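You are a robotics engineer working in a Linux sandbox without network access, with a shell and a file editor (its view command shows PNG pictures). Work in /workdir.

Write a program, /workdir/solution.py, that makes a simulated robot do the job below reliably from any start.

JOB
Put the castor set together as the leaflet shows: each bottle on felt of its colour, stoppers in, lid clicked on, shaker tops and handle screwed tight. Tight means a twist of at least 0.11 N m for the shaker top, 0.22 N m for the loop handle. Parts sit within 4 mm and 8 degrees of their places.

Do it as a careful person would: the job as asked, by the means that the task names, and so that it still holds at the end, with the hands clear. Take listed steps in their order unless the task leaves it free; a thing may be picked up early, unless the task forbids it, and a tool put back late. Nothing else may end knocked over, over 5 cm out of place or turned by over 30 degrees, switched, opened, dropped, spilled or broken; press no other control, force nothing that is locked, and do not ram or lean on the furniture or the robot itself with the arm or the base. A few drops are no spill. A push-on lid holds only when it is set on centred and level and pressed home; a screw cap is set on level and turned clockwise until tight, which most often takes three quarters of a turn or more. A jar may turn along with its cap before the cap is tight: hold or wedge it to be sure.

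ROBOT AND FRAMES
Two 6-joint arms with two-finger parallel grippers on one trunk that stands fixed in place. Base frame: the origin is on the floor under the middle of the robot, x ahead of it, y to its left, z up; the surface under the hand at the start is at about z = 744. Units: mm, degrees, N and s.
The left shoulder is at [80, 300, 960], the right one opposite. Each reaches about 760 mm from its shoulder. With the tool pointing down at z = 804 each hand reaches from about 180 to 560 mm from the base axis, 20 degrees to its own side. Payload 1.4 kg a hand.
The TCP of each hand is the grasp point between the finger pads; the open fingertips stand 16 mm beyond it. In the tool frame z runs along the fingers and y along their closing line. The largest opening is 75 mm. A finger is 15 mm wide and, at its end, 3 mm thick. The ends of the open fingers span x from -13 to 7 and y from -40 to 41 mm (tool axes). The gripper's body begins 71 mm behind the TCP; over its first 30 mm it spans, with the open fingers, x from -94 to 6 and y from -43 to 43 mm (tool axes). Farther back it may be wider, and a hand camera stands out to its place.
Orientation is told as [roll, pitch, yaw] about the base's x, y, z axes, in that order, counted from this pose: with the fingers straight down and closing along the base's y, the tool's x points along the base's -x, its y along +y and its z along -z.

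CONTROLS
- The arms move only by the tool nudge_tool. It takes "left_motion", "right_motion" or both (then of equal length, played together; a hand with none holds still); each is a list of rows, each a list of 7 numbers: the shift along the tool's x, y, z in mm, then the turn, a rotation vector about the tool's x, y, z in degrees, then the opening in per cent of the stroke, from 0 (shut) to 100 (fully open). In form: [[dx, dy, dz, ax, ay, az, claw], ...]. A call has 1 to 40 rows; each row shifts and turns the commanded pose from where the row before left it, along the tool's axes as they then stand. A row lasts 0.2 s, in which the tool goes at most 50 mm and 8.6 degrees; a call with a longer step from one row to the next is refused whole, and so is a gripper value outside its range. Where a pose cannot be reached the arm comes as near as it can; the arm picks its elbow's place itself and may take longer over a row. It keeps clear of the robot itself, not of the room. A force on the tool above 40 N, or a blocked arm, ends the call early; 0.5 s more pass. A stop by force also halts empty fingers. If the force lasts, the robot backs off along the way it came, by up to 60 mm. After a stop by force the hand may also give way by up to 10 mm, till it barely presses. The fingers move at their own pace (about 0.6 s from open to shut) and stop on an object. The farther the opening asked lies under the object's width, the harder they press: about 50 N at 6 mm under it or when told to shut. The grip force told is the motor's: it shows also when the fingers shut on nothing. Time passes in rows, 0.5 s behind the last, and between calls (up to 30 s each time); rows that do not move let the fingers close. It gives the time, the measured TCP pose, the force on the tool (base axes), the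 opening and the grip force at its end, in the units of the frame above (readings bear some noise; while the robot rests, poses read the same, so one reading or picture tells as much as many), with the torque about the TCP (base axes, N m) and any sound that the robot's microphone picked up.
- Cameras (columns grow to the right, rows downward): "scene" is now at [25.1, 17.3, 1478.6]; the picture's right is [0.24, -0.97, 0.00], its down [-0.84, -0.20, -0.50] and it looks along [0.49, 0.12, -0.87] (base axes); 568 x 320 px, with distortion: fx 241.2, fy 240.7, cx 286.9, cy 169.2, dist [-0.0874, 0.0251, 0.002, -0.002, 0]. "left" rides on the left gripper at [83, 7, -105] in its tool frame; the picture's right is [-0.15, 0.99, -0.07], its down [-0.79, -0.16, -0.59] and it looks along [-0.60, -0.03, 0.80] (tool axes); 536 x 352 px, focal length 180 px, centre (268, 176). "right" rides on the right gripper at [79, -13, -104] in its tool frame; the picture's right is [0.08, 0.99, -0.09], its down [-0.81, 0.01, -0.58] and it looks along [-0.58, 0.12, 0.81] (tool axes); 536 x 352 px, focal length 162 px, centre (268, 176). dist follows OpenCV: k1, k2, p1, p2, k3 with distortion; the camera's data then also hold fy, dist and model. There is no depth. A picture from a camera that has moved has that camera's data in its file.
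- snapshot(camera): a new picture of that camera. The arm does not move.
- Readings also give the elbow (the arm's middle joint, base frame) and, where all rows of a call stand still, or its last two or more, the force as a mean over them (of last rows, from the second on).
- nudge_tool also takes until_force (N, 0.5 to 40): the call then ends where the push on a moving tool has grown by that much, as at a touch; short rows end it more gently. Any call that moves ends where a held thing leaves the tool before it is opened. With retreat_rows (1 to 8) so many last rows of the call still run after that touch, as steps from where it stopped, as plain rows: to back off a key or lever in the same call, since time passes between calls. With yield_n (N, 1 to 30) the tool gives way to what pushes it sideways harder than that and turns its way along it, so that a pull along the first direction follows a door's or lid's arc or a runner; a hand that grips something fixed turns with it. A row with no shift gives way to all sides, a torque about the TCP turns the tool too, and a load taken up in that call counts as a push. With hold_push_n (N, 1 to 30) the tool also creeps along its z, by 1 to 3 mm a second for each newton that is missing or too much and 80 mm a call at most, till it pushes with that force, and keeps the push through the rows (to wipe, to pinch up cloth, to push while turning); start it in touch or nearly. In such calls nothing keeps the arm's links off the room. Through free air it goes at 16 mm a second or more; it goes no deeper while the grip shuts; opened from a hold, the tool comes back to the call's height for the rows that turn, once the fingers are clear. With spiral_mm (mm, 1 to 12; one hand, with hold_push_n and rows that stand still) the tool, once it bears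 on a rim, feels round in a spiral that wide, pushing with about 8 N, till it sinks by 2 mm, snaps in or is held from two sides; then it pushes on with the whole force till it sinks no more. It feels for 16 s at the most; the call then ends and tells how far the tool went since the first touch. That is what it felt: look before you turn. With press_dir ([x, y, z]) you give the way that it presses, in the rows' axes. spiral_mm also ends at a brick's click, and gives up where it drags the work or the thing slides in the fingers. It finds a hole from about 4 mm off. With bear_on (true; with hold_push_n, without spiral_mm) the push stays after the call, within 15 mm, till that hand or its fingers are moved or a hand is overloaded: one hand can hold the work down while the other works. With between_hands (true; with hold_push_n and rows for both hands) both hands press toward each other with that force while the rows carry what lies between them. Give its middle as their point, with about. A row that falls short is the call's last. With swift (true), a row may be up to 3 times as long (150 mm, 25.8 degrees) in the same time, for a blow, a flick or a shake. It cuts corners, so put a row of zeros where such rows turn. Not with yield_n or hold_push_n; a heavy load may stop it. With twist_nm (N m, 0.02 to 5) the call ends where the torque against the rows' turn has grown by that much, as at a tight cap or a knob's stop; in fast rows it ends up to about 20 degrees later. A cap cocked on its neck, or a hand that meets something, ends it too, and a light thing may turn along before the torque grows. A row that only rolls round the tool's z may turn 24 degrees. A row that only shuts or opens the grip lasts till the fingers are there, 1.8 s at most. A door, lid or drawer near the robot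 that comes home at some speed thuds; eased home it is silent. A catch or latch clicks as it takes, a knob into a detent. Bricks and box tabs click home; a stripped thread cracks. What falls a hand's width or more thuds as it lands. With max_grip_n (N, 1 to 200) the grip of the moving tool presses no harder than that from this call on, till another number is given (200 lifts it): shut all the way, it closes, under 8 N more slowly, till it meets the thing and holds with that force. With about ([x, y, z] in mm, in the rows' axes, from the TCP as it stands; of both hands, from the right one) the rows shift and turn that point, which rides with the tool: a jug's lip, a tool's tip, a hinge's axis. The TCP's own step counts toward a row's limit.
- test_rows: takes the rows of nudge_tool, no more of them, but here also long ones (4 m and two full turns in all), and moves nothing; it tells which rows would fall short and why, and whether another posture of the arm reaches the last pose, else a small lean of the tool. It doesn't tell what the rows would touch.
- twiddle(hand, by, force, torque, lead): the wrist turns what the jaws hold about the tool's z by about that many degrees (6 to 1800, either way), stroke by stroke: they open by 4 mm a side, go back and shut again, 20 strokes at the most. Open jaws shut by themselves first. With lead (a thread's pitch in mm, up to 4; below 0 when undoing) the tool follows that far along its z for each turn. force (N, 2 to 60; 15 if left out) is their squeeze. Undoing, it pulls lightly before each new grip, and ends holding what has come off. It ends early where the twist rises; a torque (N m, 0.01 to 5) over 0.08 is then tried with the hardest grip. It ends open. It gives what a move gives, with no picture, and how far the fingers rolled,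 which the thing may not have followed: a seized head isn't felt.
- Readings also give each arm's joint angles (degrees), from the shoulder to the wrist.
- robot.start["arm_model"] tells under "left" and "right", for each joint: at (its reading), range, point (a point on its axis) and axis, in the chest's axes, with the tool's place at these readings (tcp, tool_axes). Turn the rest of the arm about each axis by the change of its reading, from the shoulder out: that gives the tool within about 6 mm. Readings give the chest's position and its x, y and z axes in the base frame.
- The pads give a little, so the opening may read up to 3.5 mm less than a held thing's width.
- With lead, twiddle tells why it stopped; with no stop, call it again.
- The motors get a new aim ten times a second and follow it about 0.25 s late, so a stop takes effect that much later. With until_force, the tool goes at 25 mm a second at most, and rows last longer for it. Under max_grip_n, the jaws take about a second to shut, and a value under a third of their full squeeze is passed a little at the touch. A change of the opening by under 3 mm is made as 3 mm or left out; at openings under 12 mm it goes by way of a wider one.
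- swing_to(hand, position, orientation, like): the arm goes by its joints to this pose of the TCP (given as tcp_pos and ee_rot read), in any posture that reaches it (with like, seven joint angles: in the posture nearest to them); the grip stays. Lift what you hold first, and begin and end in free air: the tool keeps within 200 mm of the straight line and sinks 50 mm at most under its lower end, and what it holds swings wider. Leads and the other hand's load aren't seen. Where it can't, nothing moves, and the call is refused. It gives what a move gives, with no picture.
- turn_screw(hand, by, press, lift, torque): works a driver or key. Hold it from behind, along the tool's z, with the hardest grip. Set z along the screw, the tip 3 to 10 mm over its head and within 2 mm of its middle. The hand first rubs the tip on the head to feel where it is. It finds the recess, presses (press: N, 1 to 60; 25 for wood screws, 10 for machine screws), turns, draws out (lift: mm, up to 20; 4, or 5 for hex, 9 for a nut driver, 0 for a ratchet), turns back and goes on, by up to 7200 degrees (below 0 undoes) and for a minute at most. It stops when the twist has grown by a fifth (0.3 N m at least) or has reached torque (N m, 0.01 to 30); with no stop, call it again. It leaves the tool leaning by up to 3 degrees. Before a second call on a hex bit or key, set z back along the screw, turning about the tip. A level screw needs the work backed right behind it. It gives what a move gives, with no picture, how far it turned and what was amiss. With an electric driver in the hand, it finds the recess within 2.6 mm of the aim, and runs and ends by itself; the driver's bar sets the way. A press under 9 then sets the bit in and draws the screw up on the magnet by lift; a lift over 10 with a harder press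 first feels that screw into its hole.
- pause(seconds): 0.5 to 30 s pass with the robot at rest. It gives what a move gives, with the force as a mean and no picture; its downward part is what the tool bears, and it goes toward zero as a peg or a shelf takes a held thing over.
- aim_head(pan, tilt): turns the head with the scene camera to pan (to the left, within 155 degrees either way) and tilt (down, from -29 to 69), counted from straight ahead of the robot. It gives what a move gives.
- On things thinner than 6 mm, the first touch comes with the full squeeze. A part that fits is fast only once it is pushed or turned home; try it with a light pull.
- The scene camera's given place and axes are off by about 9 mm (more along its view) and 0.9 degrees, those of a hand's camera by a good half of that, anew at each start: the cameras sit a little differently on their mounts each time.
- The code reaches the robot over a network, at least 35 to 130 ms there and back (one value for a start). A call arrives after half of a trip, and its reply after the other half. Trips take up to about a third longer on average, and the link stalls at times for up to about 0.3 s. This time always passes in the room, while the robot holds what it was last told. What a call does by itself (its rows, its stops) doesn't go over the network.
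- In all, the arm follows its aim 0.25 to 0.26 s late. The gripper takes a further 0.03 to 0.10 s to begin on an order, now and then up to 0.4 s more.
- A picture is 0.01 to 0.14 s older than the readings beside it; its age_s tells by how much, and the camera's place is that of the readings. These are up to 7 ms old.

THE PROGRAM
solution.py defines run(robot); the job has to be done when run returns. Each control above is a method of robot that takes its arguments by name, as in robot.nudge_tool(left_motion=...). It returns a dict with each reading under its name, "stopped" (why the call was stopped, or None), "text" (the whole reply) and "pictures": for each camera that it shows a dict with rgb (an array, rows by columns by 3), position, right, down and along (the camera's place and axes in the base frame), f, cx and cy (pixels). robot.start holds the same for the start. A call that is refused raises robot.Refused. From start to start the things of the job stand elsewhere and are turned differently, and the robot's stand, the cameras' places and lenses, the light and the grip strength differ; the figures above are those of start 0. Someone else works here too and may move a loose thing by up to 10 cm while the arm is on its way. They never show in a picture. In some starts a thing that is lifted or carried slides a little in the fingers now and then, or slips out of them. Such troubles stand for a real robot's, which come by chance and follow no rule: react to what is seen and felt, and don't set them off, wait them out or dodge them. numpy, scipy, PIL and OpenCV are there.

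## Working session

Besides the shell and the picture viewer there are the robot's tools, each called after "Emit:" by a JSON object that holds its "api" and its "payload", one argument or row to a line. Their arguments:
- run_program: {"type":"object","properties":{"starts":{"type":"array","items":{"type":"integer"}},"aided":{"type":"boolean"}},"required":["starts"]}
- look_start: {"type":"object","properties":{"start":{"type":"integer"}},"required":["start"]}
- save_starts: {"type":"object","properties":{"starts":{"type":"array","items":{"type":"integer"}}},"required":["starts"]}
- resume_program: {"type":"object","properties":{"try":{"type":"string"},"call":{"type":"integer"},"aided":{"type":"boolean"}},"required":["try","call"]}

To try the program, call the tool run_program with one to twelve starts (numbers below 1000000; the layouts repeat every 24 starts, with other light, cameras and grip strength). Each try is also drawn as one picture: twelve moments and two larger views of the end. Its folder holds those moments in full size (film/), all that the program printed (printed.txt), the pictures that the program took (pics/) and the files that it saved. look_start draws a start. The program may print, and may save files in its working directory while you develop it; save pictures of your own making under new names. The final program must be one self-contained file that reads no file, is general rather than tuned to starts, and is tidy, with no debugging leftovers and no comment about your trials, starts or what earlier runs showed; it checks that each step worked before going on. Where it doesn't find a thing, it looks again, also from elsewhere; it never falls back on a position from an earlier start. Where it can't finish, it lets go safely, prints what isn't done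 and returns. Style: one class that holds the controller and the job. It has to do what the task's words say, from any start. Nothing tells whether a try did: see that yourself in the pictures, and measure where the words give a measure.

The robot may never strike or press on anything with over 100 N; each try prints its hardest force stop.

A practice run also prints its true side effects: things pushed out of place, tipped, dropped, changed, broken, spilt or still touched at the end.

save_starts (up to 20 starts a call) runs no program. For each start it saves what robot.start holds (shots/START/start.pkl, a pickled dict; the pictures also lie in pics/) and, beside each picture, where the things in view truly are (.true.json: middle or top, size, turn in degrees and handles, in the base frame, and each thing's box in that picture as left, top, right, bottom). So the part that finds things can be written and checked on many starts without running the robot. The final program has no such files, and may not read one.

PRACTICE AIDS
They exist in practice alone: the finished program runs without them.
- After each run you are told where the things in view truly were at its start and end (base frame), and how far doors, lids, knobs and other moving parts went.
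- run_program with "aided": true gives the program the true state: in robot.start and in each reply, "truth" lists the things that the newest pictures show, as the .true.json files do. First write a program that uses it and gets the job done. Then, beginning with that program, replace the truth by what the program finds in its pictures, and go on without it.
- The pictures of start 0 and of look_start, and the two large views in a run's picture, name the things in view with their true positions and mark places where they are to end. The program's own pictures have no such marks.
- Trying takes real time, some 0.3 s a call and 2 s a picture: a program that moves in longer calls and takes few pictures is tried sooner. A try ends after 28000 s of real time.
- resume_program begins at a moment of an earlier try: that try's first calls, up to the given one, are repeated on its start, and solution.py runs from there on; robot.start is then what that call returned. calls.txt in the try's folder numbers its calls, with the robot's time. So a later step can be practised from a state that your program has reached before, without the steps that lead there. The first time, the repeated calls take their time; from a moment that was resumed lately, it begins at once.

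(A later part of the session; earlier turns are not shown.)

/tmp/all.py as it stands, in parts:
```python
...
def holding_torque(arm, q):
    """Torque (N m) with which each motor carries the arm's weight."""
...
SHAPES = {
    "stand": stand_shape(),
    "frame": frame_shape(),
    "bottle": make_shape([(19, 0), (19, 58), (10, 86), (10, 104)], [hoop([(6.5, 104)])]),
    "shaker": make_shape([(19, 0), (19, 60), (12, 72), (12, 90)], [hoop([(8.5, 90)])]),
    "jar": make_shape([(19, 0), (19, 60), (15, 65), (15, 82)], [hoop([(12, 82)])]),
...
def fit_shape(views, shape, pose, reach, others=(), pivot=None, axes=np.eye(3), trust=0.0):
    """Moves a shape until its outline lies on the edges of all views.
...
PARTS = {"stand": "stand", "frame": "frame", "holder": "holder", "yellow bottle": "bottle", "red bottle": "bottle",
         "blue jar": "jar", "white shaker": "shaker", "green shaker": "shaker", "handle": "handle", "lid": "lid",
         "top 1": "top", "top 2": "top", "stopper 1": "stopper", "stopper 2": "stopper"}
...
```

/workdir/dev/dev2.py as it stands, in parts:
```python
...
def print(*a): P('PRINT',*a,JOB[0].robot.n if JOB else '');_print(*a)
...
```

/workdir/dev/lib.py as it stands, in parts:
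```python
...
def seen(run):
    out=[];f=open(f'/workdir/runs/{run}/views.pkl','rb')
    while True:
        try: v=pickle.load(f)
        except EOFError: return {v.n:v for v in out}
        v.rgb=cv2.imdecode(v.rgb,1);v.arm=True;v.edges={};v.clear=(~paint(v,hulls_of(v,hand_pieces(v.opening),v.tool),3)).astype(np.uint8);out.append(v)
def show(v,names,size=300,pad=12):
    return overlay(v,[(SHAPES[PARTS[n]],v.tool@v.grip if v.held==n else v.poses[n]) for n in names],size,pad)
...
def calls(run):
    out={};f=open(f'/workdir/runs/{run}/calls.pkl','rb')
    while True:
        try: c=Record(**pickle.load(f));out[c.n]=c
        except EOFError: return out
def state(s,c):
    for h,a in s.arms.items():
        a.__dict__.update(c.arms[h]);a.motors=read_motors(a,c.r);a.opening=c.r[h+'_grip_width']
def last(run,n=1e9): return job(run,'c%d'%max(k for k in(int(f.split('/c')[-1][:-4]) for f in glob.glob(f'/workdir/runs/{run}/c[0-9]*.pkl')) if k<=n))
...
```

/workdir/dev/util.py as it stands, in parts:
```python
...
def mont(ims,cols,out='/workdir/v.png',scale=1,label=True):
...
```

Emit:
{"api": "run_program", "payload": {
  "starts": [0,4,6,7,8,10,11,12,13,14,17,19],
  "aided": true
}}

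```text
start 0: the program ran to its end; ended at 2440 s after 1246 calls; force stops 0; side effects: none; picture: runs/035_start0/film.png
truly, at the start (base frame, mm): castor stand middle [485.0, 175.0, 788.0], turned 105.0 degrees; bottle frame middle [377.0, -186.0, 759.0], turned 10.0 degrees; red vinegar bottle middle [384.0, 407.0, 800.0], turned 62.0 degrees; yellow oil bottle middle [278.0, 338.0, 800.0], turned -9.0 degrees; green pepper shaker middle [431.0, 451.0, 792.0], turned 131.0 degrees; white salt shaker middle [252.0, 416.0, 792.0], turned 66.0 degrees; blue mustard jar middle [616.0, 405.0, 788.0], turned -3.0 degrees; glass stopper middle [642.0, -122.0, 767.0], turned 47.0 degrees; glass stopper middle [503.0, -217.0, 767.0], turned -47.0 degrees; shaker top middle [411.0, -61.0, 756.0], turned 122.0 degrees; shaker top middle [324.0, -51.0, 756.0], turned -51.0 degrees; mustard lid middle [336.0, 132.0, 761.0], turned -24.0 degrees; loop handle middle [619.0, -1.0, 755.0], turned -53.0 degrees; stopper holder middle [605.0, -198.0, 759.0], turned -52.0 degrees
truly, at the end (base frame, mm): castor stand middle [485.0, 175.0, 788.0], turned 105.0 degrees; bottle frame middle [488.0, 171.0, 808.0], turned 34.0 degrees; red vinegar bottle middle [447.0, 129.0, 817.0], turned 26.0 degrees; yellow oil bottle middle [430.0, 195.0, 817.0], turned -44.0 degrees; green pepper shaker middle [488.0, 236.0, 809.0], turned 34.0 degrees; white salt shaker middle [517.0, 127.0, 809.0], turned -82.0 degrees; blue mustard jar middle [542.0, 191.0, 805.0], turned -38.0 degrees; glass stopper middle [430.0, 196.0, 880.0], turned 91.0 degrees; glass stopper middle [447.0, 129.0, 880.0], turned -16.0 degrees; shaker top middle [517.0, 127.0, 860.0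], turned 75.0 degrees; shaker top middle [488.0, 236.0, 860.0], turned -90.0 degrees; mustard lid middle [542.0, 191.0, 856.0], turned -8.0 degrees; loop handle middle [485.0, 175.0, 898.0], turned 141.0 degrees
The castor set is assembled.

start 4: the program ran to its end; ended at 2531 s after 1200 calls; force stops 0; side effects: none; picture: runs/035_start4/film.png
truly, at the start (base frame, mm): castor stand middle [457.0, 10.0, 779.0], turned -108.0 degrees; bottle frame middle [344.0, -222.0, 749.0], turned 82.0 degrees; red vinegar bottle middle [469.0, 209.0, 791.0], turned -149.0 degrees; yellow oil bottle middle [355.0, 98.0, 791.0], turned 76.0 degrees; green pepper shaker middle [359.0, 269.0, 783.0], turned 55.0 degrees; white salt shaker middle [647.0, 283.0, 783.0], turned -48.0 degrees; blue mustard jar middle [567.0, 279.0, 779.0], turned -55.0 degrees; glass stopper middle [464.0, -351.0, 758.0], turned -142.0 degrees; glass stopper middle [574.0, -275.0, 758.0], turned 49.0 degrees; shaker top middle [320.0, 12.0, 747.0], turned 66.0 degrees; shaker top middle [609.0, 467.0, 747.0], turned -10.0 degrees; mustard lid middle [440.0, 413.0, 752.0], turned -116.0 degrees; loop handle middle [563.0, -161.0, 750.0], turned 99.0 degrees; stopper holder middle [496.0, -220.0, 749.0], turned -90.0 degrees
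truly, at the end (base frame, mm): castor stand middle [457.0, 10.0, 779.0], turned -108.0 degrees; bottle frame middle [462.0, 12.0, 799.0], turned 108.0 degrees; red vinegar bottle middle [513.0, 27.0, 808.0], turned -173.0 degrees; yellow oil bottle middle [491.0, -38.0, 808.0], turned 52.0 degrees; green pepper shaker middle [422.0, -39.0, 800.0], turned -73.0 degrees; white salt shaker middle [457.0, 69.0, 800.0], turned -160.0 degrees; blue mustard jar middle [400.0, 29.0, 796.0], turned -95.0 degrees; glass stopper middle [491.0, -38.0, 872.0], turned -121.0 degrees; glass stopper middle [513.0, 28.0, 872.0], turned 84.0 degrees; shaker top middle [422.0, -39.0, 851.0], turned -4.0 degrees; shaker top middle [457.0, 69.0, 851.0], turned -73.0 degrees; mustard lid middle [400.0, 29.0, 847.0], turned -172.0 degrees; loop handle middle [457.0, 10.0, 889.0], turned 131.0 degrees
Trying again: the top 2 is not where it was.
The castor set is assembled.

start 6: the program ran to its end; ended at 2662 s after 1318 calls; force stops 0; side effects: none; picture: runs/035_start6/film.png
truly, at the start (base frame, mm): castor stand middle [534.0, 76.0, 772.0], turned -113.0 degrees; bottle frame middle [375.0, -208.0, 745.0], turned -114.0 degrees; red vinegar bottle middle [325.0, 344.0, 782.0], turned 108.0 degrees; yellow oil bottle middle [392.0, 402.0, 782.0], turned 39.0 degrees; green pepper shaker middle [365.0, 156.0, 776.0], turned 3.0 degrees; white salt shaker middle [527.0, 306.0, 776.0], turned -142.0 degrees; blue mustard jar middle [402.0, 283.0, 772.0], turned 40.0 degrees; glass stopper middle [525.0, 221.0, 753.0], turned 80.0 degrees; glass stopper middle [645.0, -126.0, 753.0], turned 124.0 degrees; shaker top middle [447.0, 239.0, 743.0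], turned -43.0 degrees; shaker top middle [314.0, 193.0, 743.0], turned -45.0 degrees; mustard lid middle [327.0, 458.0, 748.0], turned 24.0 degrees; loop handle middle [533.0, -166.0, 745.0], turned 150.0 degrees; stopper holder middle [588.0, -171.0, 745.0], turned -87.0 degrees
truly, at the end (base frame, mm): castor stand middle [534.0, 77.0, 772.0], turned -113.0 degrees; bottle frame middle [529.0, 79.0, 790.0], turned -113.0 degrees; red vinegar bottle middle [586.0, 89.0, 798.0], turned 32.0 degrees; yellow oil bottle middle [561.0, 31.0, 798.0], turned -7.0 degrees; green pepper shaker middle [499.0, 37.0, 791.0], turned -70.0 degrees; white salt shaker middle [538.0, 129.0, 791.0], turned 127.0 degrees; blue mustard jar middle [484.0, 98.0, 787.0], turned 9.0 degrees; glass stopper middle [586.0, 90.0, 856.0], turned 79.0 degrees; glass stopper middle [561.0, 31.0, 856.0], turned 137.0 degrees; shaker top middle [538.0, 129.0, 837.0], turned 49.0 degrees; shaker top middle [499.0, 37.0, 837.0], turned 79.0 degrees; mustard lid middle [484.0, 98.0, 834.0], turned -38.0 degrees; loop handle middle [534.0, 77.0, 872.0], turned -168.0 degrees
Trying again: the stopper 1 is not where it was.
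The castor set is assembled.

start 7: the program ran to its end; ended at 2619 s after 1226 calls; force stops 0; side effects: none; picture: runs/035_start7/film.png
truly, at the start (base frame, mm): castor stand middle [474.0, 142.0, 790.0], turned 100.0 degrees; bottle frame middle [479.0, -206.0, 763.0], turned 25.0 degrees; red vinegar bottle middle [603.0, 169.0, 800.0], turned 108.0 degrees; yellow oil bottle middle [479.0, 373.0, 800.0], turned 139.0 degrees; green pepper shaker middle [544.0, 308.0, 793.0], turned -124.0 degrees; white salt shaker middle [663.0, 102.0, 793.0], turned 92.0 degrees; blue mustard jar middle [491.0, 447.0, 789.0], turned -91.0 degrees; glass stopper middle [563.0, -76.0, 771.0], turned -56.0 degrees; glass stopper middle [694.0, -181.0, 771.0], turned 112.0 degrees; shaker top middle [571.0, 364.0, 761.0], turned -180.0 degrees; shaker top middle [391.0, 387.0, 761.0], turned -169.0 degrees; mustard lid middle [406.0, 267.0, 766.0], turned -3.0 degrees; loop handle middle [517.0, 15.0, 760.0], turned 62.0 degrees
truly, at the end (base frame, mm): castor stand middle [474.0, 142.0, 790.0], turned 100.0 degrees; bottle frame middle [477.0, 138.0, 808.0], turned 28.0 degrees; red vinegar bottle middle [437.0, 104.0, 815.0], turned 106.0 degrees; yellow oil bottle middle [426.0, 166.0, 815.0], turned 107.0 degrees; green pepper shaker middle [481.0, 195.0, 809.0], turned 146.0 degrees; white salt shaker middle [498.0, 95.0, 809.0], turned -43.0 degrees; blue mustard jar middle [527.0, 150.0, 805.0], turned -129.0 degrees; glass stopper middle [437.0, 104.0, 872.0], turned -34.0 degrees; glass stopper middle [426.0, 166.0, 872.0], turned 175.0 degrees; shaker top middle [498.0, 95.0, 854.0], turned 175.0 degrees; shaker top middle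 [481.0, 195.0, 854.0], turned -135.0 degrees; mustard lid middle [527.0, 150.0, 850.0], turned -20.0 degrees; loop handle middle [474.0, 142.0, 888.0], turned -13.0 degrees
Trying again: the yellow bottle is not where it was.
The castor set is assembled.

start 8: the program ran to its end; ended at 3155 s after 1497 calls; force stops 0; side effects: none; picture: runs/035_start8/film.png
truly, at the start (base frame, mm): castor stand middle [481.0, -38.0, 778.0], turned 165.0 degrees; bottle frame middle [320.0, -292.0, 751.0], turned -149.0 degrees; red vinegar bottle middle [469.0, 152.0, 788.0], turned -104.0 degrees; yellow oil bottle middle [495.0, 406.0, 788.0], turned 158.0 degrees; green pepper shaker middle [352.0, 397.0, 781.0], turned -178.0 degrees; white salt shaker middle [652.0, 43.0, 781.0], turned -109.0 degrees; blue mustard jar middle [393.0, 132.0, 778.0], turned -77.0 degrees; glass stopper middle [457.0, -318.0, 759.0], turned -4.0 degrees; glass stopper middle [651.0, -95.0, 759.0], turned -52.0 degrees; shaker top middle [412.0, 393.0, 749.0], turned 142.0 degrees; shaker top middle [523.0, 97.0, 749.0], turned -30.0 degrees; mustard lid middle [300.0, 25.0, 754.0], turned -101.0 degrees; loop handle middle [463.0, -437.0, 748.0], turned -120.0 degrees; stopper holder middle [585.0, -301.0, 751.0], turned -47.0 degrees
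truly, at the end (base frame, mm): castor stand middle [481.0, -37.0, 778.0], turned 165.0 degrees; bottle frame middle [478.0, -40.0, 796.0], turned -51.0 degrees; red vinegar bottle middle [501.0, -87.0, 804.0], turned -127.0 degrees; yellow oil bottle middle [439.0, -72.0, 804.0], turned 92.0 degrees; green pepper shaker middle [436.0, -9.0, 797.0], turned 17.0 degrees; white salt shaker middle [536.0, -34.0, 797.0], turned 168.0 degrees; blue mustard jar middle [495.0, 15.0, 793.0], turned -87.0 degrees; glass stopper middle [439.0, -72.0, 861.0], turned 71.0 degrees; glass stopper middle [501.0, -87.0, 861.0], turned -50.0 degrees; shaker top middle [436.0, -9.0, 843.0], turned -164.0 degrees; shaker top middle [536.0, -34.0, 843.0], turned 90.0 degrees; mustard lid middle [495.0, 15.0, 839.0], turned -75.0 degrees; loop handle middle [481.0, -37.0, 877.0], turned 60.0 degrees
Trying again: the stopper 1 is not where it was.
Trying again: the fingers missed the stopper 1.
Trying again: the fingers missed the stopper 1.
Trying again: the fingers missed the stopper 1.
Trying again: the fingers missed the stopper 1.
Trying again: the stopper 1 is not where it was.
The castor set is assembled.

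start 10: the program ran to its end; ended at 2099 s after 1034 calls; force stops 0; side effects: none; picture: runs/035_start10/film.png
truly, at the start (base frame, mm): castor stand middle [394.0, 204.0, 781.0], turned -165.0 degrees; bottle frame middle [405.0, -44.0, 754.0], turned -79.0 degrees; red vinegar bottle middle [347.0, 432.0, 792.0], turned -154.0 degrees; yellow oil bottle middle [619.0, 469.0, 792.0], turned 7.0 degrees; green pepper shaker middle [554.0, 220.0, 785.0], turned 61.0 degrees; white salt shaker middle [581.0, 296.0, 785.0], turned 42.0 degrees; blue mustard jar middle [408.0, 601.0, 781.0], turned -81.0 degrees; glass stopper middle [565.0, 150.0, 762.0], turned -106.0 degrees; glass stopper middle [678.0, 62.0, 762.0], turned -78.0 degrees; shaker top middle [262.0, 352.0, 752.0], turned 164.0 degrees; shaker top middle [298.0, 608.0, 752.0], turned 88.0 degrees; mustard lid middle [288.0, 413.0, 756.0], turned 46.0 degrees; loop handle middle [460.0, -170.0, 750.0], turned -13.0 degrees; stopper holder middle [631.0, -38.0, 754.0], turned -20.0 degrees
truly, at the end (base frame, mm): castor stand middle [394.0, 204.0, 781.0], turned -165.0 degrees; bottle frame middle [391.0, 200.0, 800.0], turned -21.0 degrees; red vinegar bottle middle [435.0, 170.0, 808.0], turned 155.0 degrees; yellow oil bottle middle [373.0, 154.0, 808.0], turned -30.0 degrees; green pepper shaker middle [339.0, 209.0, 801.0], turned -7.0 degrees; white salt shaker middle [439.0, 234.0, 801.0], turned -29.0 degrees; blue mustard jar middle [379.0, 258.0, 797.0], turned -135.0 degrees; glass stopper middle [373.0, 154.0, 867.0], turned -79.0 degrees; glass stopper middle [435.0, 170.0, 867.0], turned -81.0 degrees; shaker top middle [339.0, 209.0, 848.0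], turned 84.0 degrees; shaker top middle [439.0, 234.0, 848.0], turned 21.0 degrees; mustard lid middle [379.0, 258.0, 844.0], turned -20.0 degrees; loop handle middle [394.0, 204.0, 883.0], turned -68.0 degrees
The castor set is assembled.

start 11: the program ran to its end; ended at 2384 s after 1213 calls; force stops 0; side effects: none; picture: runs/035_start11/film.png
truly, at the start (base frame, mm): castor stand middle [428.0, 48.0, 786.0], turned -73.0 degrees; bottle frame middle [313.0, -159.0, 761.0], turned -168.0 degrees; red vinegar bottle middle [438.0, 237.0, 796.0], turned 147.0 degrees; yellow oil bottle middle [556.0, 181.0, 796.0], turned -8.0 degrees; green pepper shaker middle [305.0, 265.0, 790.0], turned 152.0 degrees; white salt shaker middle [390.0, 258.0, 790.0], turned -155.0 degrees; blue mustard jar middle [533.0, 245.0, 786.0], turned -121.0 degrees; glass stopper middle [503.0, -291.0, 768.0], turned -160.0 degrees; glass stopper middle [303.0, 77.0, 768.0], turned 6.0 degrees; shaker top middle [638.0, 411.0, 759.0], turned -56.0 degrees; shaker top middle [475.0, 431.0, 759.0], turned -58.0 degrees; mustard lid middle [562.0, 311.0, 763.0], turned -157.0 degrees; loop handle middle [371.0, -314.0, 757.0], turned 59.0 degrees; stopper holder middle [457.0, -238.0, 761.0], turned -150.0 degrees
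truly, at the end (base frame, mm): castor stand middle [428.0, 48.0, 786.0], turned -74.0 degrees; bottle frame middle [425.0, 52.0, 804.0], turned -147.0 degrees; red vinegar bottle middle [459.0, 89.0, 811.0], turned 127.0 degrees; yellow oil bottle middle [476.0, 30.0, 811.0], turned -28.0 degrees; green pepper shaker middle [426.0, -4.0, 805.0], turned -19.0 degrees; white salt shaker middle [399.0, 91.0, 805.0], turned 98.0 degrees; blue mustard jar middle [379.0, 34.0, 801.0], turned -155.0 degrees; glass stopper middle [475.0, 30.0, 866.0], turned -120.0 degrees; glass stopper middle [459.0, 88.0, 866.0], turned 31.0 degrees; shaker top middle [399.0, 91.0, 848.0], turned -142.0 degrees; shaker top middle [426.0, -4.0, 848.0], turned 106.0 degrees; mustard lid middle [379.0, 34.0, 845.0], turned 160.0 degrees; loop handle middle [428.0, 48.0, 881.0], turned 164.0 degrees
Trying again: the lid is not where it was.
The castor set is assembled.

start 12: the program ran to its end; ended at 2593 s after 1256 calls; force stops 0; side effects: none; picture: runs/035_start12/film.png
truly, at the start (base frame, mm): castor stand middle [493.0, -60.0, 784.0], turned -103.0 degrees; bottle frame middle [330.0, -247.0, 755.0], turned 106.0 degrees; red vinegar bottle middle [698.0, 186.0, 795.0], turned 163.0 degrees; yellow oil bottle middle [572.0, 266.0, 795.0], turned 63.0 degrees; green pepper shaker middle [367.0, 36.0, 787.0], turned 152.0 degrees; white salt shaker middle [654.0, -38.0, 787.0], turned -7.0 degrees; blue mustard jar middle [449.0, 385.0, 783.0], turned 18.0 degrees; glass stopper middle [452.0, -282.0, 764.0], turned 75.0 degrees; glass stopper middle [641.0, -92.0, 764.0], turned -153.0 degrees; shaker top middle [426.0, 145.0, 753.0], turned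 38.0 degrees; shaker top middle [505.0, 223.0, 753.0], turned -169.0 degrees; mustard lid middle [623.0, 178.0, 758.0], turned 76.0 degrees; loop handle middle [550.0, -394.0, 764.0], turned 41.0 degrees; stopper holder middle [525.0, -335.0, 755.0], turned -97.0 degrees
truly, at the end (base frame, mm): castor stand middle [493.0, -60.0, 784.0], turned -103.0 degrees; bottle frame middle [492.0, -54.0, 803.0], turned -175.0 degrees; red vinegar bottle middle [545.0, -37.0, 811.0], turned 140.0 degrees; yellow oil bottle middle [530.0, -102.0, 811.0], turned 29.0 degrees; green pepper shaker middle [463.0, -109.0, 804.0], turned 47.0 degrees; white salt shaker middle [487.0, -3.0, 804.0], turned -90.0 degrees; blue mustard jar middle [437.0, -47.0, 800.0], turned -45.0 degrees; glass stopper middle [546.0, -37.0, 872.0], turned 101.0 degrees; glass stopper middle [529.0, -102.0, 872.0], turned -157.0 degrees; shaker top middle [487.0, -3.0, 852.0], turned 130.0 degrees; shaker top middle [463.0, -109.0, 852.0], turned -131.0 degrees; mustard lid middle [437.0, -47.0, 849.0], turned 42.0 degrees; loop handle middle [493.0, -60.0, 889.0], turned -167.0 degrees
Trying again: the lid is not where it was.
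The castor set is assembled.

start 13: the program ran to its end; ended at 2764 s after 1305 calls; force stops 0; side effects: none; picture: runs/035_start13/film.png
truly, at the start (base frame, mm): castor stand middle [457.0, 62.0, 772.0], turned -102.0 degrees; bottle frame middle [367.0, -260.0, 746.0], turned 43.0 degrees; red vinegar bottle middle [312.0, 426.0, 782.0], turned 173.0 degrees; yellow oil bottle middle [553.0, 188.0, 782.0], turned 177.0 degrees; green pepper shaker middle [316.0, 257.0, 775.0], turned 30.0 degrees; white salt shaker middle [564.0, 425.0, 775.0], turned -153.0 degrees; blue mustard jar middle [523.0, 235.0, 771.0], turned -47.0 degrees; glass stopper middle [610.0, 92.0, 753.0], turned 23.0 degrees; glass stopper middle [622.0, -181.0, 753.0], turned 72.0 degrees; shaker top middle [631.0, 274.0, 744.0], turned -119.0 degrees; shaker top middle [313.0, 77.0, 744.0], turned -32.0 degrees; mustard lid middle [452.0, 259.0, 748.0], turned -8.0 degrees; loop handle middle [602.0, -256.0, 746.0], turned 122.0 degrees; stopper holder middle [559.0, -201.0, 746.0], turned -93.0 degrees
truly, at the end (base frame, mm): castor stand middle [457.0, 63.0, 772.0], turned -103.0 degrees; bottle frame middle [460.0, 59.0, 789.0], turned 41.0 degrees; red vinegar bottle middle [504.0, 84.0, 797.0], turned 98.0 degrees; yellow oil bottle middle [491.0, 24.0, 797.0], turned 158.0 degrees; green pepper shaker middle [429.0, 18.0, 790.0], turned -56.0 degrees; white salt shaker middle [451.0, 114.0, 790.0], turned -75.0 degrees; blue mustard jar middle [406.0, 74.0, 786.0], turned -65.0 degrees; glass stopper middle [504.0, 84.0, 853.0], turned 18.0 degrees; glass stopper middle [491.0, 25.0, 853.0], turned 98.0 degrees; shaker top middle [451.0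, 114.0, 835.0], turned -177.0 degrees; shaker top middle [429.0, 18.0, 835.0], turned 126.0 degrees; mustard lid middle [406.0, 74.0, 831.0], turned -41.0 degrees; loop handle middle [457.0, 63.0, 868.0], turned -61.0 degrees
Trying again: the top 2 is not where it was.
The castor set is assembled.

start 14: the program ran to its end; ended at 2437 s after 1225 calls; force stops 0; side effects: none; picture: runs/035_start14/film.png
truly, at the start (base frame, mm): castor stand middle [423.0, 263.0, 781.0], turned -172.0 degrees; bottle frame middle [349.0, 49.0, 753.0], turned -106.0 degrees; red vinegar bottle middle [258.0, 454.0, 792.0], turned -69.0 degrees; yellow oil bottle middle [439.0, 476.0, 792.0], turned -12.0 degrees; green pepper shaker middle [262.0, 314.0, 784.0], turned 76.0 degrees; white salt shaker middle [324.0, 537.0, 784.0], turned -12.0 degrees; blue mustard jar middle [637.0, 514.0, 780.0], turned -68.0 degrees; glass stopper middle [233.0, 199.0, 761.0], turned -81.0 degrees; glass stopper middle [575.0, -12.0, 761.0], turned 41.0 degrees; shaker top middle [501.0, 549.0, 751.0], turned 168.0 degrees; shaker top middle [301.0, 244.0, 751.0], turned -43.0 degrees; mustard lid middle [521.0, 618.0, 755.0], turned 93.0 degrees; loop handle middle [483.0, -54.0, 750.0], turned 12.0 degrees; stopper holder middle [528.0, -39.0, 753.0], turned -81.0 degrees
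truly, at the end (base frame, mm): castor stand middle [423.0, 263.0, 781.0], turned -172.0 degrees; bottle frame middle [417.0, 264.0, 800.0], turned -99.0 degrees; red vinegar bottle middle [461.0, 224.0, 808.0], turned -112.0 degrees; yellow oil bottle middle [396.0, 215.0, 808.0], turned -56.0 degrees; green pepper shaker middle [367.0, 274.0, 801.0], turned 26.0 degrees; white salt shaker middle [472.0, 288.0, 801.0], turned -113.0 degrees; blue mustard jar middle [414.0, 318.0, 797.0], turned -77.0 degrees; glass stopper middle [396.0, 215.0, 868.0], turned -151.0 degrees; glass stopper middle [461.0, 224.0, 868.0], turned 45.0 degrees; shaker top middle [472.0, 288.0, 848.0], turned -46.0 degrees; shaker top middle [367.0, 274.0, 848.0], turned -90.0 degrees; mustard lid middle [414.0, 318.0, 845.0], turned 66.0 degrees; loop handle middle [423.0, 263.0, 884.0], turned 163.0 degrees
The castor set is assembled.

start 17: the program ran to its end; ended at 2284 s after 1116 calls; force stops 0; side effects: none; picture: runs/035_start17/film.png
truly, at the start (base frame, mm): castor stand middle [464.0, 71.0, 776.0], turned -105.0 degrees; bottle frame middle [367.0, -316.0, 747.0], turned 156.0 degrees; red vinegar bottle middle [386.0, 445.0, 787.0], turned 60.0 degrees; yellow oil bottle middle [477.0, 274.0, 787.0], turned 89.0 degrees; green pepper shaker middle [559.0, 251.0, 779.0], turned -132.0 degrees; white salt shaker middle [352.0, 250.0, 779.0], turned 124.0 degrees; blue mustard jar middle [327.0, 94.0, 775.0], turned -119.0 degrees; glass stopper middle [632.0, -82.0, 755.0], turned -78.0 degrees; glass stopper middle [582.0, -239.0, 755.0], turned 141.0 degrees; shaker top middle [334.0, 146.0, 744.0], turned -162.0 degrees; shaker top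 middle [504.0, -99.0, 744.0], turned 92.0 degrees; mustard lid middle [318.0, -105.0, 749.0], turned -100.0 degrees; loop handle middle [539.0, -363.0, 752.0], turned -5.0 degrees; stopper holder middle [517.0, -247.0, 747.0], turned -81.0 degrees
truly, at the end (base frame, mm): castor stand middle [464.0, 71.0, 776.0], turned -105.0 degrees; bottle frame middle [463.0, 77.0, 795.0], turned -177.0 degrees; red vinegar bottle middle [516.0, 91.0, 803.0], turned 10.0 degrees; yellow oil bottle middle [499.0, 27.0, 803.0], turned 54.0 degrees; green pepper shaker middle [431.0, 24.0, 796.0], turned 133.0 degrees; white salt shaker middle [461.0, 130.0, 796.0], turned 61.0 degrees; blue mustard jar middle [407.0, 87.0, 792.0], turned -108.0 degrees; glass stopper middle [516.0, 92.0, 865.0], turned -53.0 degrees; glass stopper middle [499.0, 27.0, 865.0], turned -179.0 degrees; shaker top middle [431.0, 24.0, 845.0], turned 90.0 degrees; shaker top middle [461.0, 130.0, 845.0], turned -10.0 degrees; mustard lid middle [407.0, 87.0, 841.0], turned -73.0 degrees; loop handle middle [464.0, 71.0, 882.0], turned -98.0 degrees
The castor set is assembled.

start 19: the program ran to its end; ended at 3579 s after 1801 calls; force stops 0; side effects: castor handle is still touched; picture: runs/035_start19/film.png
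truly, at the start (base frame, mm): castor stand middle [476.0, 50.0, 788.0], turned -97.0 degrees; bottle frame middle [371.0, -216.0, 761.0], turned -62.0 degrees; red vinegar bottle middle [545.0, 176.0, 799.0], turned 176.0 degrees; yellow oil bottle middle [598.0, 12.0, 799.0], turned 3.0 degrees; green pepper shaker middle [268.0, 250.0, 792.0], turned -81.0 degrees; white salt shaker middle [611.0, 103.0, 792.0], turned 161.0 degrees; blue mustard jar middle [337.0, 364.0, 788.0], turned 3.0 degrees; glass stopper middle [525.0, -190.0, 781.0], turned -21.0 degrees; glass stopper middle [486.0, -258.0, 769.0], turned -138.0 degrees; shaker top middle [331.0, -72.0, 759.0], turned -85.0 degrees; shaker top middle [280.0, 179.0, 759.0], turned 91.0 degrees; mustard lid middle [330.0, 109.0, 763.0], turned -170.0 degrees; loop handle middle [658.0, -135.0, 757.0], turned -63.0 degrees; stopper holder middle [557.0, -213.0, 761.0], turned -78.0 degrees
truly, at the end (base frame, mm): castor stand middle [476.0, 51.0, 788.0], turned -98.0 degrees; bottle frame middle [474.0, 46.0, 807.0], turned -26.0 degrees; red vinegar bottle middle [525.0, 78.0, 815.0], turned 161.0 degrees; yellow oil bottle middle [515.0, 13.0, 815.0], turned 11.0 degrees; green pepper shaker middle [452.0, 2.0, 808.0], turned -145.0 degrees; white salt shaker middle [467.0, 104.0, 808.0], turned 90.0 degrees; blue mustard jar middle [423.0, 58.0, 804.0], turned -43.0 degrees; glass stopper middle [524.0, 78.0, 873.0], turned 23.0 degrees; glass stopper middle [515.0, 14.0, 873.0], turned -105.0 degrees; shaker top middle [467.0, 104.0, 854.0], turned 69.0 degrees; shaker top middle [452.0, 2.0, 854.0], turned -154.0 degrees; mustard lid middle [423.0, 58.0, 851.0], turned -169.0 degrees; loop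 handle middle [452.0, -17.0, 929.0], turned -14.0 degrees; stopper holder middle [557.0, -213.0, 761.0], turned -78.0 degrees; leaflet middle [797.0, 23.0, 880.0], turned -79.0 degrees
Trying again: the frame has slipped out of the fingers.
Trying again: the hand does not get to the yellow bottle.
Trying again: the frame is not where it was.
Trying again: the handle is not where it was.
Trying again: the frame is not where it was.
Trying again: the frame is not where it was.
Trying again: the handle does not go into its seat.
Trying again: the frame is not where it was.
Trying again: the handle is not where it was.
Trying again: the frame is not where it was.
```

```bash
cd /workdir; awk 'NR%12==1{print $1,$4,$NF}' /tmp/mem.txt | tr '\n' ';'; echo; sort -k4 -n /tmp/mem.txt | tail -1; for r in runs/035_*; do echo $r $(grep -E 'VERDICT|END|CAP' $r/log.txt); done; cp -r src /tmp/src_035; grep -v '^  ' runs/035_start19/log.txt | cut -c1-150
```

```text
08:27 353 1;08:33 2896 25;08:39 3103 25;08:45 2760 25;08:51 2765 25;08:57 2764 25;09:03 2769 25;09:09 2785 25;09:15 2793 25;09:21 2804 25;09:27 1762 16;09:33 969 7;09:39 552 3;09:45 546 3;
08:37 Mem: 3984 3334 181 13 711 650 25
runs/035_start0 END 1246 t 2440.0 MB 389 cpu 216.7 VERDICT y 1 1/-1; r 1 0/-1; w 2 0/1; g 2 0/1; b 1 0/0 handle 0/0 tilt 0
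runs/035_start10 END 1034 t 2098.6 MB 388 cpu 214.3 VERDICT y 2 0/0; r 2 0/0; w 1 0/0; g 2 0/0; b 1 0/-0 handle 0/0 tilt 0
runs/035_start11 END 1213 t 2384.2 MB 378 cpu 238.7 VERDICT y 1 1/-0; r 1 1/-0; w 1 0/-1; g 1 0/-1; b 0 0/-0 handle 0/-0 tilt 0
runs/035_start12 END 1256 t 2593.1 MB 371 cpu 253.2 VERDICT y 1 1/0; r 1 1/0; w 1 0/-0; g 1 0/-0; b 1 0/0 handle 0/-0 tilt 0
runs/035_start13 END 1305 t 2764.3 MB 388 cpu 291.9 VERDICT y 1 1/-0; r 1 0/-0; w 2 0/1; g 1 0/1; b 1 0/0 handle 0/-1 tilt 0
runs/035_start14 END 1225 t 2437.3 MB 369 cpu 228.7 VERDICT y 2 0/0; r 1 0/0; w 1 0/-1; g 2 0/-1; b 1 0/-0 handle 0/-1 tilt 1
runs/035_start17 END 1116 t 2284.2 MB 398 cpu 235.7 VERDICT y 1 0/0; r 2 1/0; w 2 0/0; g 2 0/0; b 2 0/-0 handle 0/-1 tilt 0
runs/035_start19 CAP y 0 1/-1; r 1 1/-1; w 1 0/-1; g 0 0/-1; b 1 0/-0 handle 72/40 tilt 77
runs/035_start4 END 1200 t 2531.3 MB 401 cpu 258.6 VERDICT y 1 0/0; r 2 1/0; w 1 0/0; g 1 0/0; b 1 0/-0 handle 0/-0 tilt 0
runs/035_start6 END 1318 t 2661.6 MB 384 cpu 241.6 VERDICT y 1 0/0; r 0 1/0; w 2 0/0; g 1 0/0; b 0 0/1 handle 0/0 tilt 0
runs/035_start7 END 1226 t 2618.9 MB 397 cpu 247.4 VERDICT y 1 0/0; r 0 0/0; w 1 0/0; g 1 0/0; b 2 0/-0 handle 0/-0 tilt 0
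runs/035_start8 END 1497 t 3154.6 MB 389 cpu 273.6 VERDICT y 1 0/-0; r 1 0/-0; w 2 0/0; g 1 0/0; b 0 0/0 handle 0/-0 tilt 1
#  sv t 217
stock 99.6 750.6 []
# FRAME c115 t 217
 plan right 20 20 23.9 cost 3.5 3.8
!! 129 stopped in row 5 (right hand): the held thing left the tool; the commanded pose is now the measured one
PRINT Trying again: the frame has slipped out of the fingers. 131
# FRAME c131 t 280
FOUND frame e-t [3.7 1.9 4.2] t0 y-65 141
 plan right 22 20 23.9 cost 3.6 3.8
MOVED [0.6 0.  0.1] [0. 2. 1.] 153 22.1 e-t [3.6 0.9 5.3] t1 y-66
# YELLOW BOTTLE c183 t 390
 plan left 35 35 19.9 cost 4.3 3.9
PRINT Trying again: the hand does not get to the yellow bottle. 198
# YELLOW BOTTLE c201 t 434
FOUND yellow bottle e-t [ 1.4 -1.1  2.9] t0 y3 211
 plan left 35 35 19.9 cost 4.4 3.9
# RED BOTTLE c252 t 534
 plan left 20 20 19.9 cost 3.4 3.6
# BLUE JAR c299 t 619
 plan left 10 10 29.9 cost 3.3 3.4
# WHITE SHAKER c341 t 703
 plan left 30 30 23.9 cost 3.9 3.7
# GREEN SHAKER c386 t 789
 plan left 20 20 23.9 cost 3.8 3.5
# STOPPER 1 c425 t 866
 plan right 30 30 21.9 cost 3.7 4.5
# STOPPER 2 c472 t 949
 plan right 35 35 21.9 cost 4.0 5.1
# TOP 1 c524 t 1046
 plan left 20 20 30.9 cost 5.3 4.6
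# TOP 2 c668 t 1344
 plan left 20 20 30.9 cost 5.6 4.6
# LID c829 t 1675
 plan left 10 10 37.8 cost 5.9 4.4
!! 864 heard: snap
# HANDLE c871 t 1762
 plan right 42 -50 21.9 cost 6.3 7.4
MOVED [-0.7  1.2  0.5] [-3. -0.  2.] 888 19.6 e-t [ 1.3 -0.   7.2] t92 y-63
MOVED [ 0.8  0.4 -0.4] [ 4. -0. -4.] 894 19.6 e-t [-4.5  1.1  0.6] t3 y61
MOVED [ 2.8 -2.2 -2.1] [ 3. -0. -1.] 1001 19.6 e-t [-3.9  0.4  4.5] t1 y60
LOST 1001 frame 3 [1.  1.  0.2 0.  0.  0. ] 30 12 e-t [3.8 7.9 5.4] t0 y-26
PRINT Trying again: the frame is not where it was. 1001
# FRAME c1002 t 2001
FOUND frame e-t [1.7 2.9 5.6] t0 y-26 1012
# HANDLE c1022 t 2045
 plan right 41 -50 21.9 cost 6.9 7.4
LOST 1028 handle 3 [-0.   0.  -0.   0.   0.  -0.1] 53 41 e-t [-0.5 -0.3  4.6] t91 y-89
PRINT Trying again: the handle is not where it was. 1028
# HANDLE c1028 t 2082
FOUND handle e-t [-0.6 -0.5  4.8] t91 y-89 1038
 plan right 42 -50 21.9 cost 6.6 7.2
MOVED [-3.5  1.   3.3] [-1.  0. -0.] 1050 19.4 e-t [ 4.  -0.3  5.3] t91 y-89
MOVED [ 4.1 -1.9 -2.5] [1. 0. 1.] 1056 19.4 e-t [-2.5 -0.5  1.5] t0 y77
LOST 1056 frame 3 [ 2.3  7.3 -0.1  0.   0.  -1. ] 34 20 e-t [3.  4.2 5.5] t0 y-26
PRINT Trying again: the frame is not where it was. 1056
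# FRAME c1056 t 2168
FOUND frame e-t [2.7 3.5 5.4] t0 y-26 1067
# HANDLE c1077 t 2225
 plan right 41 -50 21.9 cost 6.9 7.4
MOVED [-3.8  0.9  3.6] [-1. -0. -0.] 1089 19.4 e-t [ 5.  -0.3  4.9] t91 y-89
MOVED [ 4.4 -2.1 -2.7] [ 1. -0.  1.] 1095 19.4 e-t [-2.1 -0.3  0.8] t1 y76
MOVED [-7.2 -1.6  6. ] [-0. -0.  2.] 1208 19.4 e-t [-1.9 -0.7 -0.5] t1 y75
LOST 1208 frame 3 [1.3 3.2 0.3 0.  0.  0.2] 28 12 e-t [ 4.  10.3  5.6] t0 y-26
PRINT Trying again: the frame is not where it was. 1208
# FRAME c1208 t 2473
FOUND frame e-t [2.1 3.7 4.8] t0 y-26 1218
# HANDLE c1231 t 2521
 plan right 41 -50 21.9 cost 6.8 7.5
MOVED [-3.6  1.7  3.1] [-3. -0.  1.] 1245 19.4 e-t [ 2.8 -4.4  4.2] t91 y-133
MOVED [ 0.2 -4.3  5.7] [4. 1. 1.] 1251 19.4 e-t [-3.2 -0.6 -7.3] t7 y75
LOOSE 0 e-t [-3.3 -0.6 -6.6] t2 y75
LOOSE 0 e-t [-3.3 -0.  -7.5] t3 y74
MOVED [ 5.8 -3.4 -5.2] [ 8.  0. -5.] 1356 19.4 e-t [-3.4  2.   0.2] t4 y74
PRINT Trying again: the handle does not go into its seat. 1607
# HANDLE c1607 t 3132
 plan right 41 -50 21.9 cost 6.9 7.5
MOVED [-4.9  2.7  4.2] [-3. -0. -0.] 1629 19.6 e-t [ 4.5 -6.1  5. ] t91 y-132
MOVED [ 4.3 -2.5 -3. ] [ 2. -0.  1.] 1635 19.6 e-t [-2.  -1.1  0.4] t0 y92
MOVED [-2.7 -3.   2.5] [ 4. -0. -1.] 1746 19.6 e-t [-0.1 -0.7 -3.8] t3 y96
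LOST 1746 frame 3 [ 0.5  1.2  0.2  0.   0.  -0.1] 30 15 e-t [3.3 9.4 5.6] t0 y-26
PRINT Trying again: the frame is not where it was. 1746
# FRAME c1746 t 3394
FOUND frame e-t [1.4 4.1 5.6] t0 y-26 1756
# HANDLE c1766 t 3440
 plan right 32 -60 21.9 cost 6.6 9.4
LOST 1772 handle 3 [-0.  -0.   0.1  0.1  0.1  0.3] 53 49 e-t [-1.5  0.1  4.4] t91 y-87
PRINT Trying again: the handle is not where it was. 1772
# HANDLE c1772 t 3481
FOUND handle e-t [-1.  -0.2  4.6] t91 y-87 1782
 plan right 41 -50 21.9 cost 6.7 7.2
MOVED [-1.7  0.3  2. ] [-2. -0.  2.] 1794 19.4 e-t [1.2 0.5 5.2] t91 y-87
MOVED [ 1.6 -0.1 -0.9] [ 2. -0. -2.] 1800 19.4 e-t [-2.3 -1.   1.1] t1 y76
LOST 1800 frame 3 [2.5 8.  0.1 0.  0.  0. ] 31 26 e-t [2.4 4.1 5.7] t0 y-26
PRINT Trying again: the frame is not where it was. 1800
# FRAME c1800 t 3572
CAP y 0 1/-1; r 1 1/-1; w 1 0/-1; g 0 0/-1; b 1 0/-0 handle 72/40 tilt 77
```

```bash
cd /workdir && grep -A16 'HANDLE c871' runs/035_start19/log.txt | cut -c1-170; grep -A5 '# FRAME c131' runs/035_start19/log.txt >/dev/null; grep 'frame' runs/035_start19/log.txt | grep fit | head -9| cut -c1-150; echo; for r in runs/035_*; do echo $r; sed -n '/# HANDLE/,$p' $r/log.txt | grep -E 'plan|STAGE|fit.* frame|thread|LOOSE|press' | awk '/press/{n++;next}{if(n)printf "   [%d probes]",n;n=0;print}' | head -6 | cut -c1-130; done
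```

```text
# HANDLE c871 t 1762
 plan right 42 -50 21.9 cost 6.3 7.4
  fit 878 handle 3 [ 0.1  0.  -0.1  0.1  0.   0. ] 28 32 e-t [ 0.5 -1.5  7.1] t92 y-63
MOVED [-0.7  1.2  0.5] [-3. -0.  2.] 888 19.6 e-t [ 1.3 -0.   7.2] t92 y-63
MOVED [ 0.8  0.4 -0.4] [ 4. -0. -4.] 894 19.6 e-t [-4.5  1.1  0.6] t3 y61
  fit 894 frame 3 [1.  3.5 0.3 0.  0.  0.5] 36 19 e-t [2.9 6.9 5.3] t0 y-26
  press 907 [ 1.5  0.7 -0.3] -2,-1,-1.1:1 -2,-1,-1.2:3 -2,-0,-0.8:5 19.6
  press 917 [ 0.3  0.4 -0.4] -0,-0,2.8:3 -1,1,3.1:6 19.6
  press 929 [ 0.   0.2 -0.8] -1,0,2.7:2 -0,0,3.2:5 19.6
  press 943 [0.2 0.3 1. ] 0,0,2.7:2 0,1,3.0:4 19.6
  press 955 [-0.2 -0.1  1.2] 0,1,2.3:3 1,1,2.8:6 19.6
  press 969 [-3.8  0.9 -1.9] 3,-0,2.3:4 3,0,2.5:4 19.6
  press 979 [ 0.2 -0.7 -0.5] 1,1,2.3:5 -1,3,2.2:6 19.8
  press 993 [ 1.   1.2 -2.1] -2,-1,2.0:4 -2,-1,2.7:5 19.8
MOVED [ 2.8 -2.2 -2.1] [ 3. -0. -1.] 1001 19.6 e-t [-3.9  0.4  4.5] t1 y60
LOST 1001 frame 3 [1.  1.  0.2 0.  0.  0. ] 30 12 e-t [3.8 7.9 5.4] t0 y-26
PRINT Trying again: the frame is not where it was. 1001
  fit 122 frame 3 [ 0.  -0.2  0.8  0.   0.  -0.1] 53 54 e-t [3.5 1.7 4.1] t0 y-62
  fit 147 frame 3 [-0.   0.1  0.6  0.   0.  -0.3] 49 49 e-t [3.7 2.1 4.8] t0 y-65
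  fit 183 frame 2 [ 0.1  0.6  0.5  0.   0.  -0.6] 40 42 e-t [2.3 4.6 3.4] t0 y-26
  fit 231 frame 3 [-0.9 -0.5  0.6  0.   0.   0. ] 39 56 e-t [1.4 4.1 4. ] t0 y-26
  fit 272 frame 3 [ 0.8 -0.  -0.3  0.   0.  -0.6] 37 38 e-t [2.1 4.1 3.7] t0 y-27
  fit 319 frame 3 [-0.6 -0.   1.   0.   0.   0.4] 38 43 e-t [1.5 4.  4.7] t0 y-26
  fit 360 frame 3 [-0.  -0.1 -0.2  0.   0.  -0.4] 38 36 e-t [1.5 3.9 4.6] t0 y-27
  fit 405 frame 3 [0.4 0.6 0.3 0.  0.  0.9] 34 37 e-t [1.8 3.5 4.9] t0 y-26
  fit 894 frame 3 [1.  3.5 0.3 0.  0.  0.5] 36 19 e-t [2.9 6.9 5.3] t0 y-26

runs/035_start0
 plan left -32 60 23.7 cost 13.3 5.5
  fit 876 frame 3 [-0.3 -0.1 -0.7  0.   0.   0.2] 41 48 e-t [-4.1  6.1  1.1] t0 y34
   [3 probes]  thread 71 e-t [-0.   2.8 -1. ] t0 y-12
runs/035_start10
 plan right -31 60 21.9 cost 8.1 5.7
  fit 809 frame 3 [-1.8  0.4 -0.1  0.   0.   0.8] 34 40 e-t [0.  6.3 3.3] t0 y-21
   [2 probes]  thread 56 e-t [-1.1  1.   1. ] t0 y101
runs/035_start11
 plan right -12 80 20.6 cost 30.9 7.6
  fit 891 frame 3 [ 0.6 -0.7 -1.1  0.   0.  -0.8] 30 0 e-t [ 1.8 -2.7  2.1] t0 y-147
   [2 probes]  thread 94 e-t [-0.   1.3  0.2] t0 y53
runs/035_start12
STAGE handle [295.1  15.1] right 9 8 22.7 cost 14.2 4.5
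   [1 probes] plan left -35 56 22.7 cost 8.0 5.2
  fit 968 frame 3 [ 0.3 -0.4 -0.2  0.   0.  -2. ] 30 22 e-t [-0.  -7.   2.2] t0 y-175
   [2 probes]  thread 56 e-t [ 0.2 -1.1  0.7] t0 y-14
runs/035_start13
STAGE handle [ 314.2 -565.8] right 25 34 48.5 cost 14.7 14.3
   [1 probes] plan right -22 70 20.8 cost 6.1 6.4
  fit 913 frame 3 [-1.8 -0.  -0.5  0.   0.  -0.5] 37 46 e-t [-4.9  4.9  3.3] t0 y42
   [7 probes]  thread 70 e-t [-2.8  2.6  0.5] t0 y77
runs/035_start14
 plan right -10 80 22.4 cost 25.5 10.8
  fit 836 frame 3 [-0.5  0.6  0.9  0.   0.  -0.5] 29 41 e-t [ 5.1 -0.1  1.6] t0 y-99
   [2 probes]  thread 4 e-t [-0.9 -0.2  0.7] t0 y130
runs/035_start17
 plan right -33 70 23.0 cost 17.4 6.4
  fit 825 frame 3 [-0.8 -0.1 -0.1  0.   0.  -1.4] 39 30 e-t [-0.8 -5.1  1.3] t0 y-177
   [2 probes]  thread 67 e-t [-0.4  2.  -0.6] t0 y50
runs/035_start19
 plan right 42 -50 21.9 cost 6.3 7.4
  fit 894 frame 3 [1.  3.5 0.3 0.  0.  0.5] 36 19 e-t [2.9 6.9 5.3] t0 y-26
   [9 probes] plan right 41 -50 21.9 cost 6.9 7.4
 plan right 42 -50 21.9 cost 6.6 7.2
   [1 probes] plan right 41 -50 21.9 cost 6.9 7.4
  fit 1095 frame 3 [ 1.   3.6 -0.   0.   0.   0.6] 34 19 e-t [3.7 7.1 5.3] t0 y-26
runs/035_start4
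STAGE handle [ 270.  -233.8] right 11 18 23.7 cost 3.4 5.3
   [1 probes] plan right -35 56 23.7 cost 7.0 5.2
  fit 880 frame 3 [-0.1 -0.5 -0.5  0.   0.  -0.5] 37 36 e-t [-6.3 -2.4  6.3] t0 y108
   [2 probes]  thread 71 e-t [-0.8  0.8  4.9] t0 y56
runs/035_start6
 plan right -8 80 21.4 cost 8.7 7.5
  fit 939 frame 3 [ 1.1 -0.3 -0.6  0.   0.   0.8] 35 46 e-t [ 4.7 -2.2 -0.1] t0 y-112
   [2 probes]  thread 71 e-t [-1.3 -0.4 -0.7] t0 y79
runs/035_start7
 plan right -1 90 21.1 cost 13.3 13.3
  fit 941 frame 3 [ 0.8  0.1 -0.9  0.   0.   0.6] 27 48 e-t [-0.2  4.3  0.5] t0 y28
   [2 probes]  thread 3 e-t [ 0.7 -0.8 -0.9] t0 y120
runs/035_start8
 plan right 42 -50 21.5 cost 6.8 7.2
  fit 1136 frame 3 [ 0.5  0.7  0.7  0.   0.  -0.8] 37 19 e-t [ 5.1  3.1 -2.7] t0 y-50
   [5 probes]  thread 8 e-t [  2.3  -0.1 -16.9] t0 y47
```

```bash
cd /workdir/dev && export OPENBLAS_NUM_THREADS=1 && cat > b5.py <<'E'
from lib import *
run='035_start19';V=seen(run);C=calls(run);ims=[];s=last(run,871);a=s.arms['right']
F=V[890].poses['frame']
for n in (890,892,894,1001):
    v=V[n];v.poses['frame']=F;ims.append(show(v,['frame','handle','top 1','top 2','lid'],400,10));state(s,C[n])
    oth=[Record(shape=SHAPES[PARTS[k]],pose=p if k!=v.held else v.tool@v.grip) for k,p in v.poses.items() if p is not None and k!='frame']
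    f=fit_shape([v],SHAPES['frame'],F,[8,8,0],oth);print(n,a.motors,a.aim-a.motors,holding_torque(a,a.motors),f.step[:3],round(f.score,2))
print(a.cal[:18].reshape(3,6));mont(ims,4)
E
python3 b5.py
```

```text
Traceback (most recent call last):
  File "/workdir/dev/b5.py", line 5, in <module>
    v=V[n];v.poses['frame']=F;ims.append(show(v,['frame','handle','top 1','top 2','lid'],400,10));state(s,C[n])
                                                                                                  ~~~~~^^^^^^^^
  File "/workdir/dev/lib.py", line 51, in state
    a.__dict__.update(c.arms[h]);a.motors=read_motors(a,c.r);a.opening=c.r[h+'_grip_width']
                                          ~~~~~~~~~~~^^^^^^^
  File "/tmp/all.py", line 205, in read_motors
    q = np.array(reading[arm.hand + "_joint angles"])[JOINTS]
                 ~~~~~~~^^^^^^^^^^^^^^^^^^^^^^^^^^^^
KeyError: 'left_joint angles'
```

View /workdir/v.png

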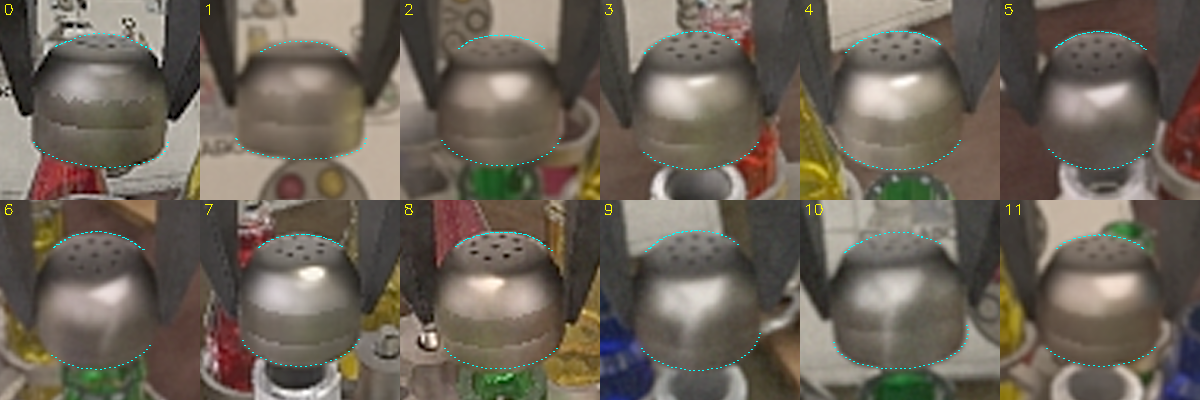

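```bash
cd /workdir/dev && export OPENBLAS_NUM_THREADS=1 && sed -i 's/state(s,C\[n\])/state(s,C[n-1])/' b5.py && python3 b5.py
```

```text
890 [ 55.69  25.68  92.43  25.05 127.7   43.01] [ 0.55  1.12  0.33 -1.93  1.94  1.27] [ 0.   -9.58 -5.97 -1.    0.28  0.  ] [-0.12 -0.54  0.  ] 0.41
892 [ 32.36  53.61  34.05  74.86  61.31 -60.54] [-0.53  0.9  -0.55  0.56 -1.49 -1.  ] [  0.   -12.21  -5.5   -0.58  -0.24  -0.  ] [1.25 3.94 0.  ] 0.39
894 [ 58.38  58.09  51.21  64.32 138.29 -95.59] [ 0.5   0.71  0.17 -1.3   2.58 -0.66] [  0.   -12.47  -5.39  -0.29   0.51  -0.  ] [-2.31  1.04  0.  ] 0.28
1001 [ 58.49  59.4   50.53  64.1  138.34 -95.48] [ 0.42 -0.2  -0.42 -1.1   2.5  -0.61] [  0.   -12.55  -5.37  -0.28   0.51  -0.  ] [ 0.24 -0.01  0.  ] 0.18
[[0.   0.01 0.26 2.19 0.83 0.88]
 [0.06 0.05 0.03 0.26 0.32 0.24]
 [0.16 0.12 0.12 0.16 0.1  0.05]]
```

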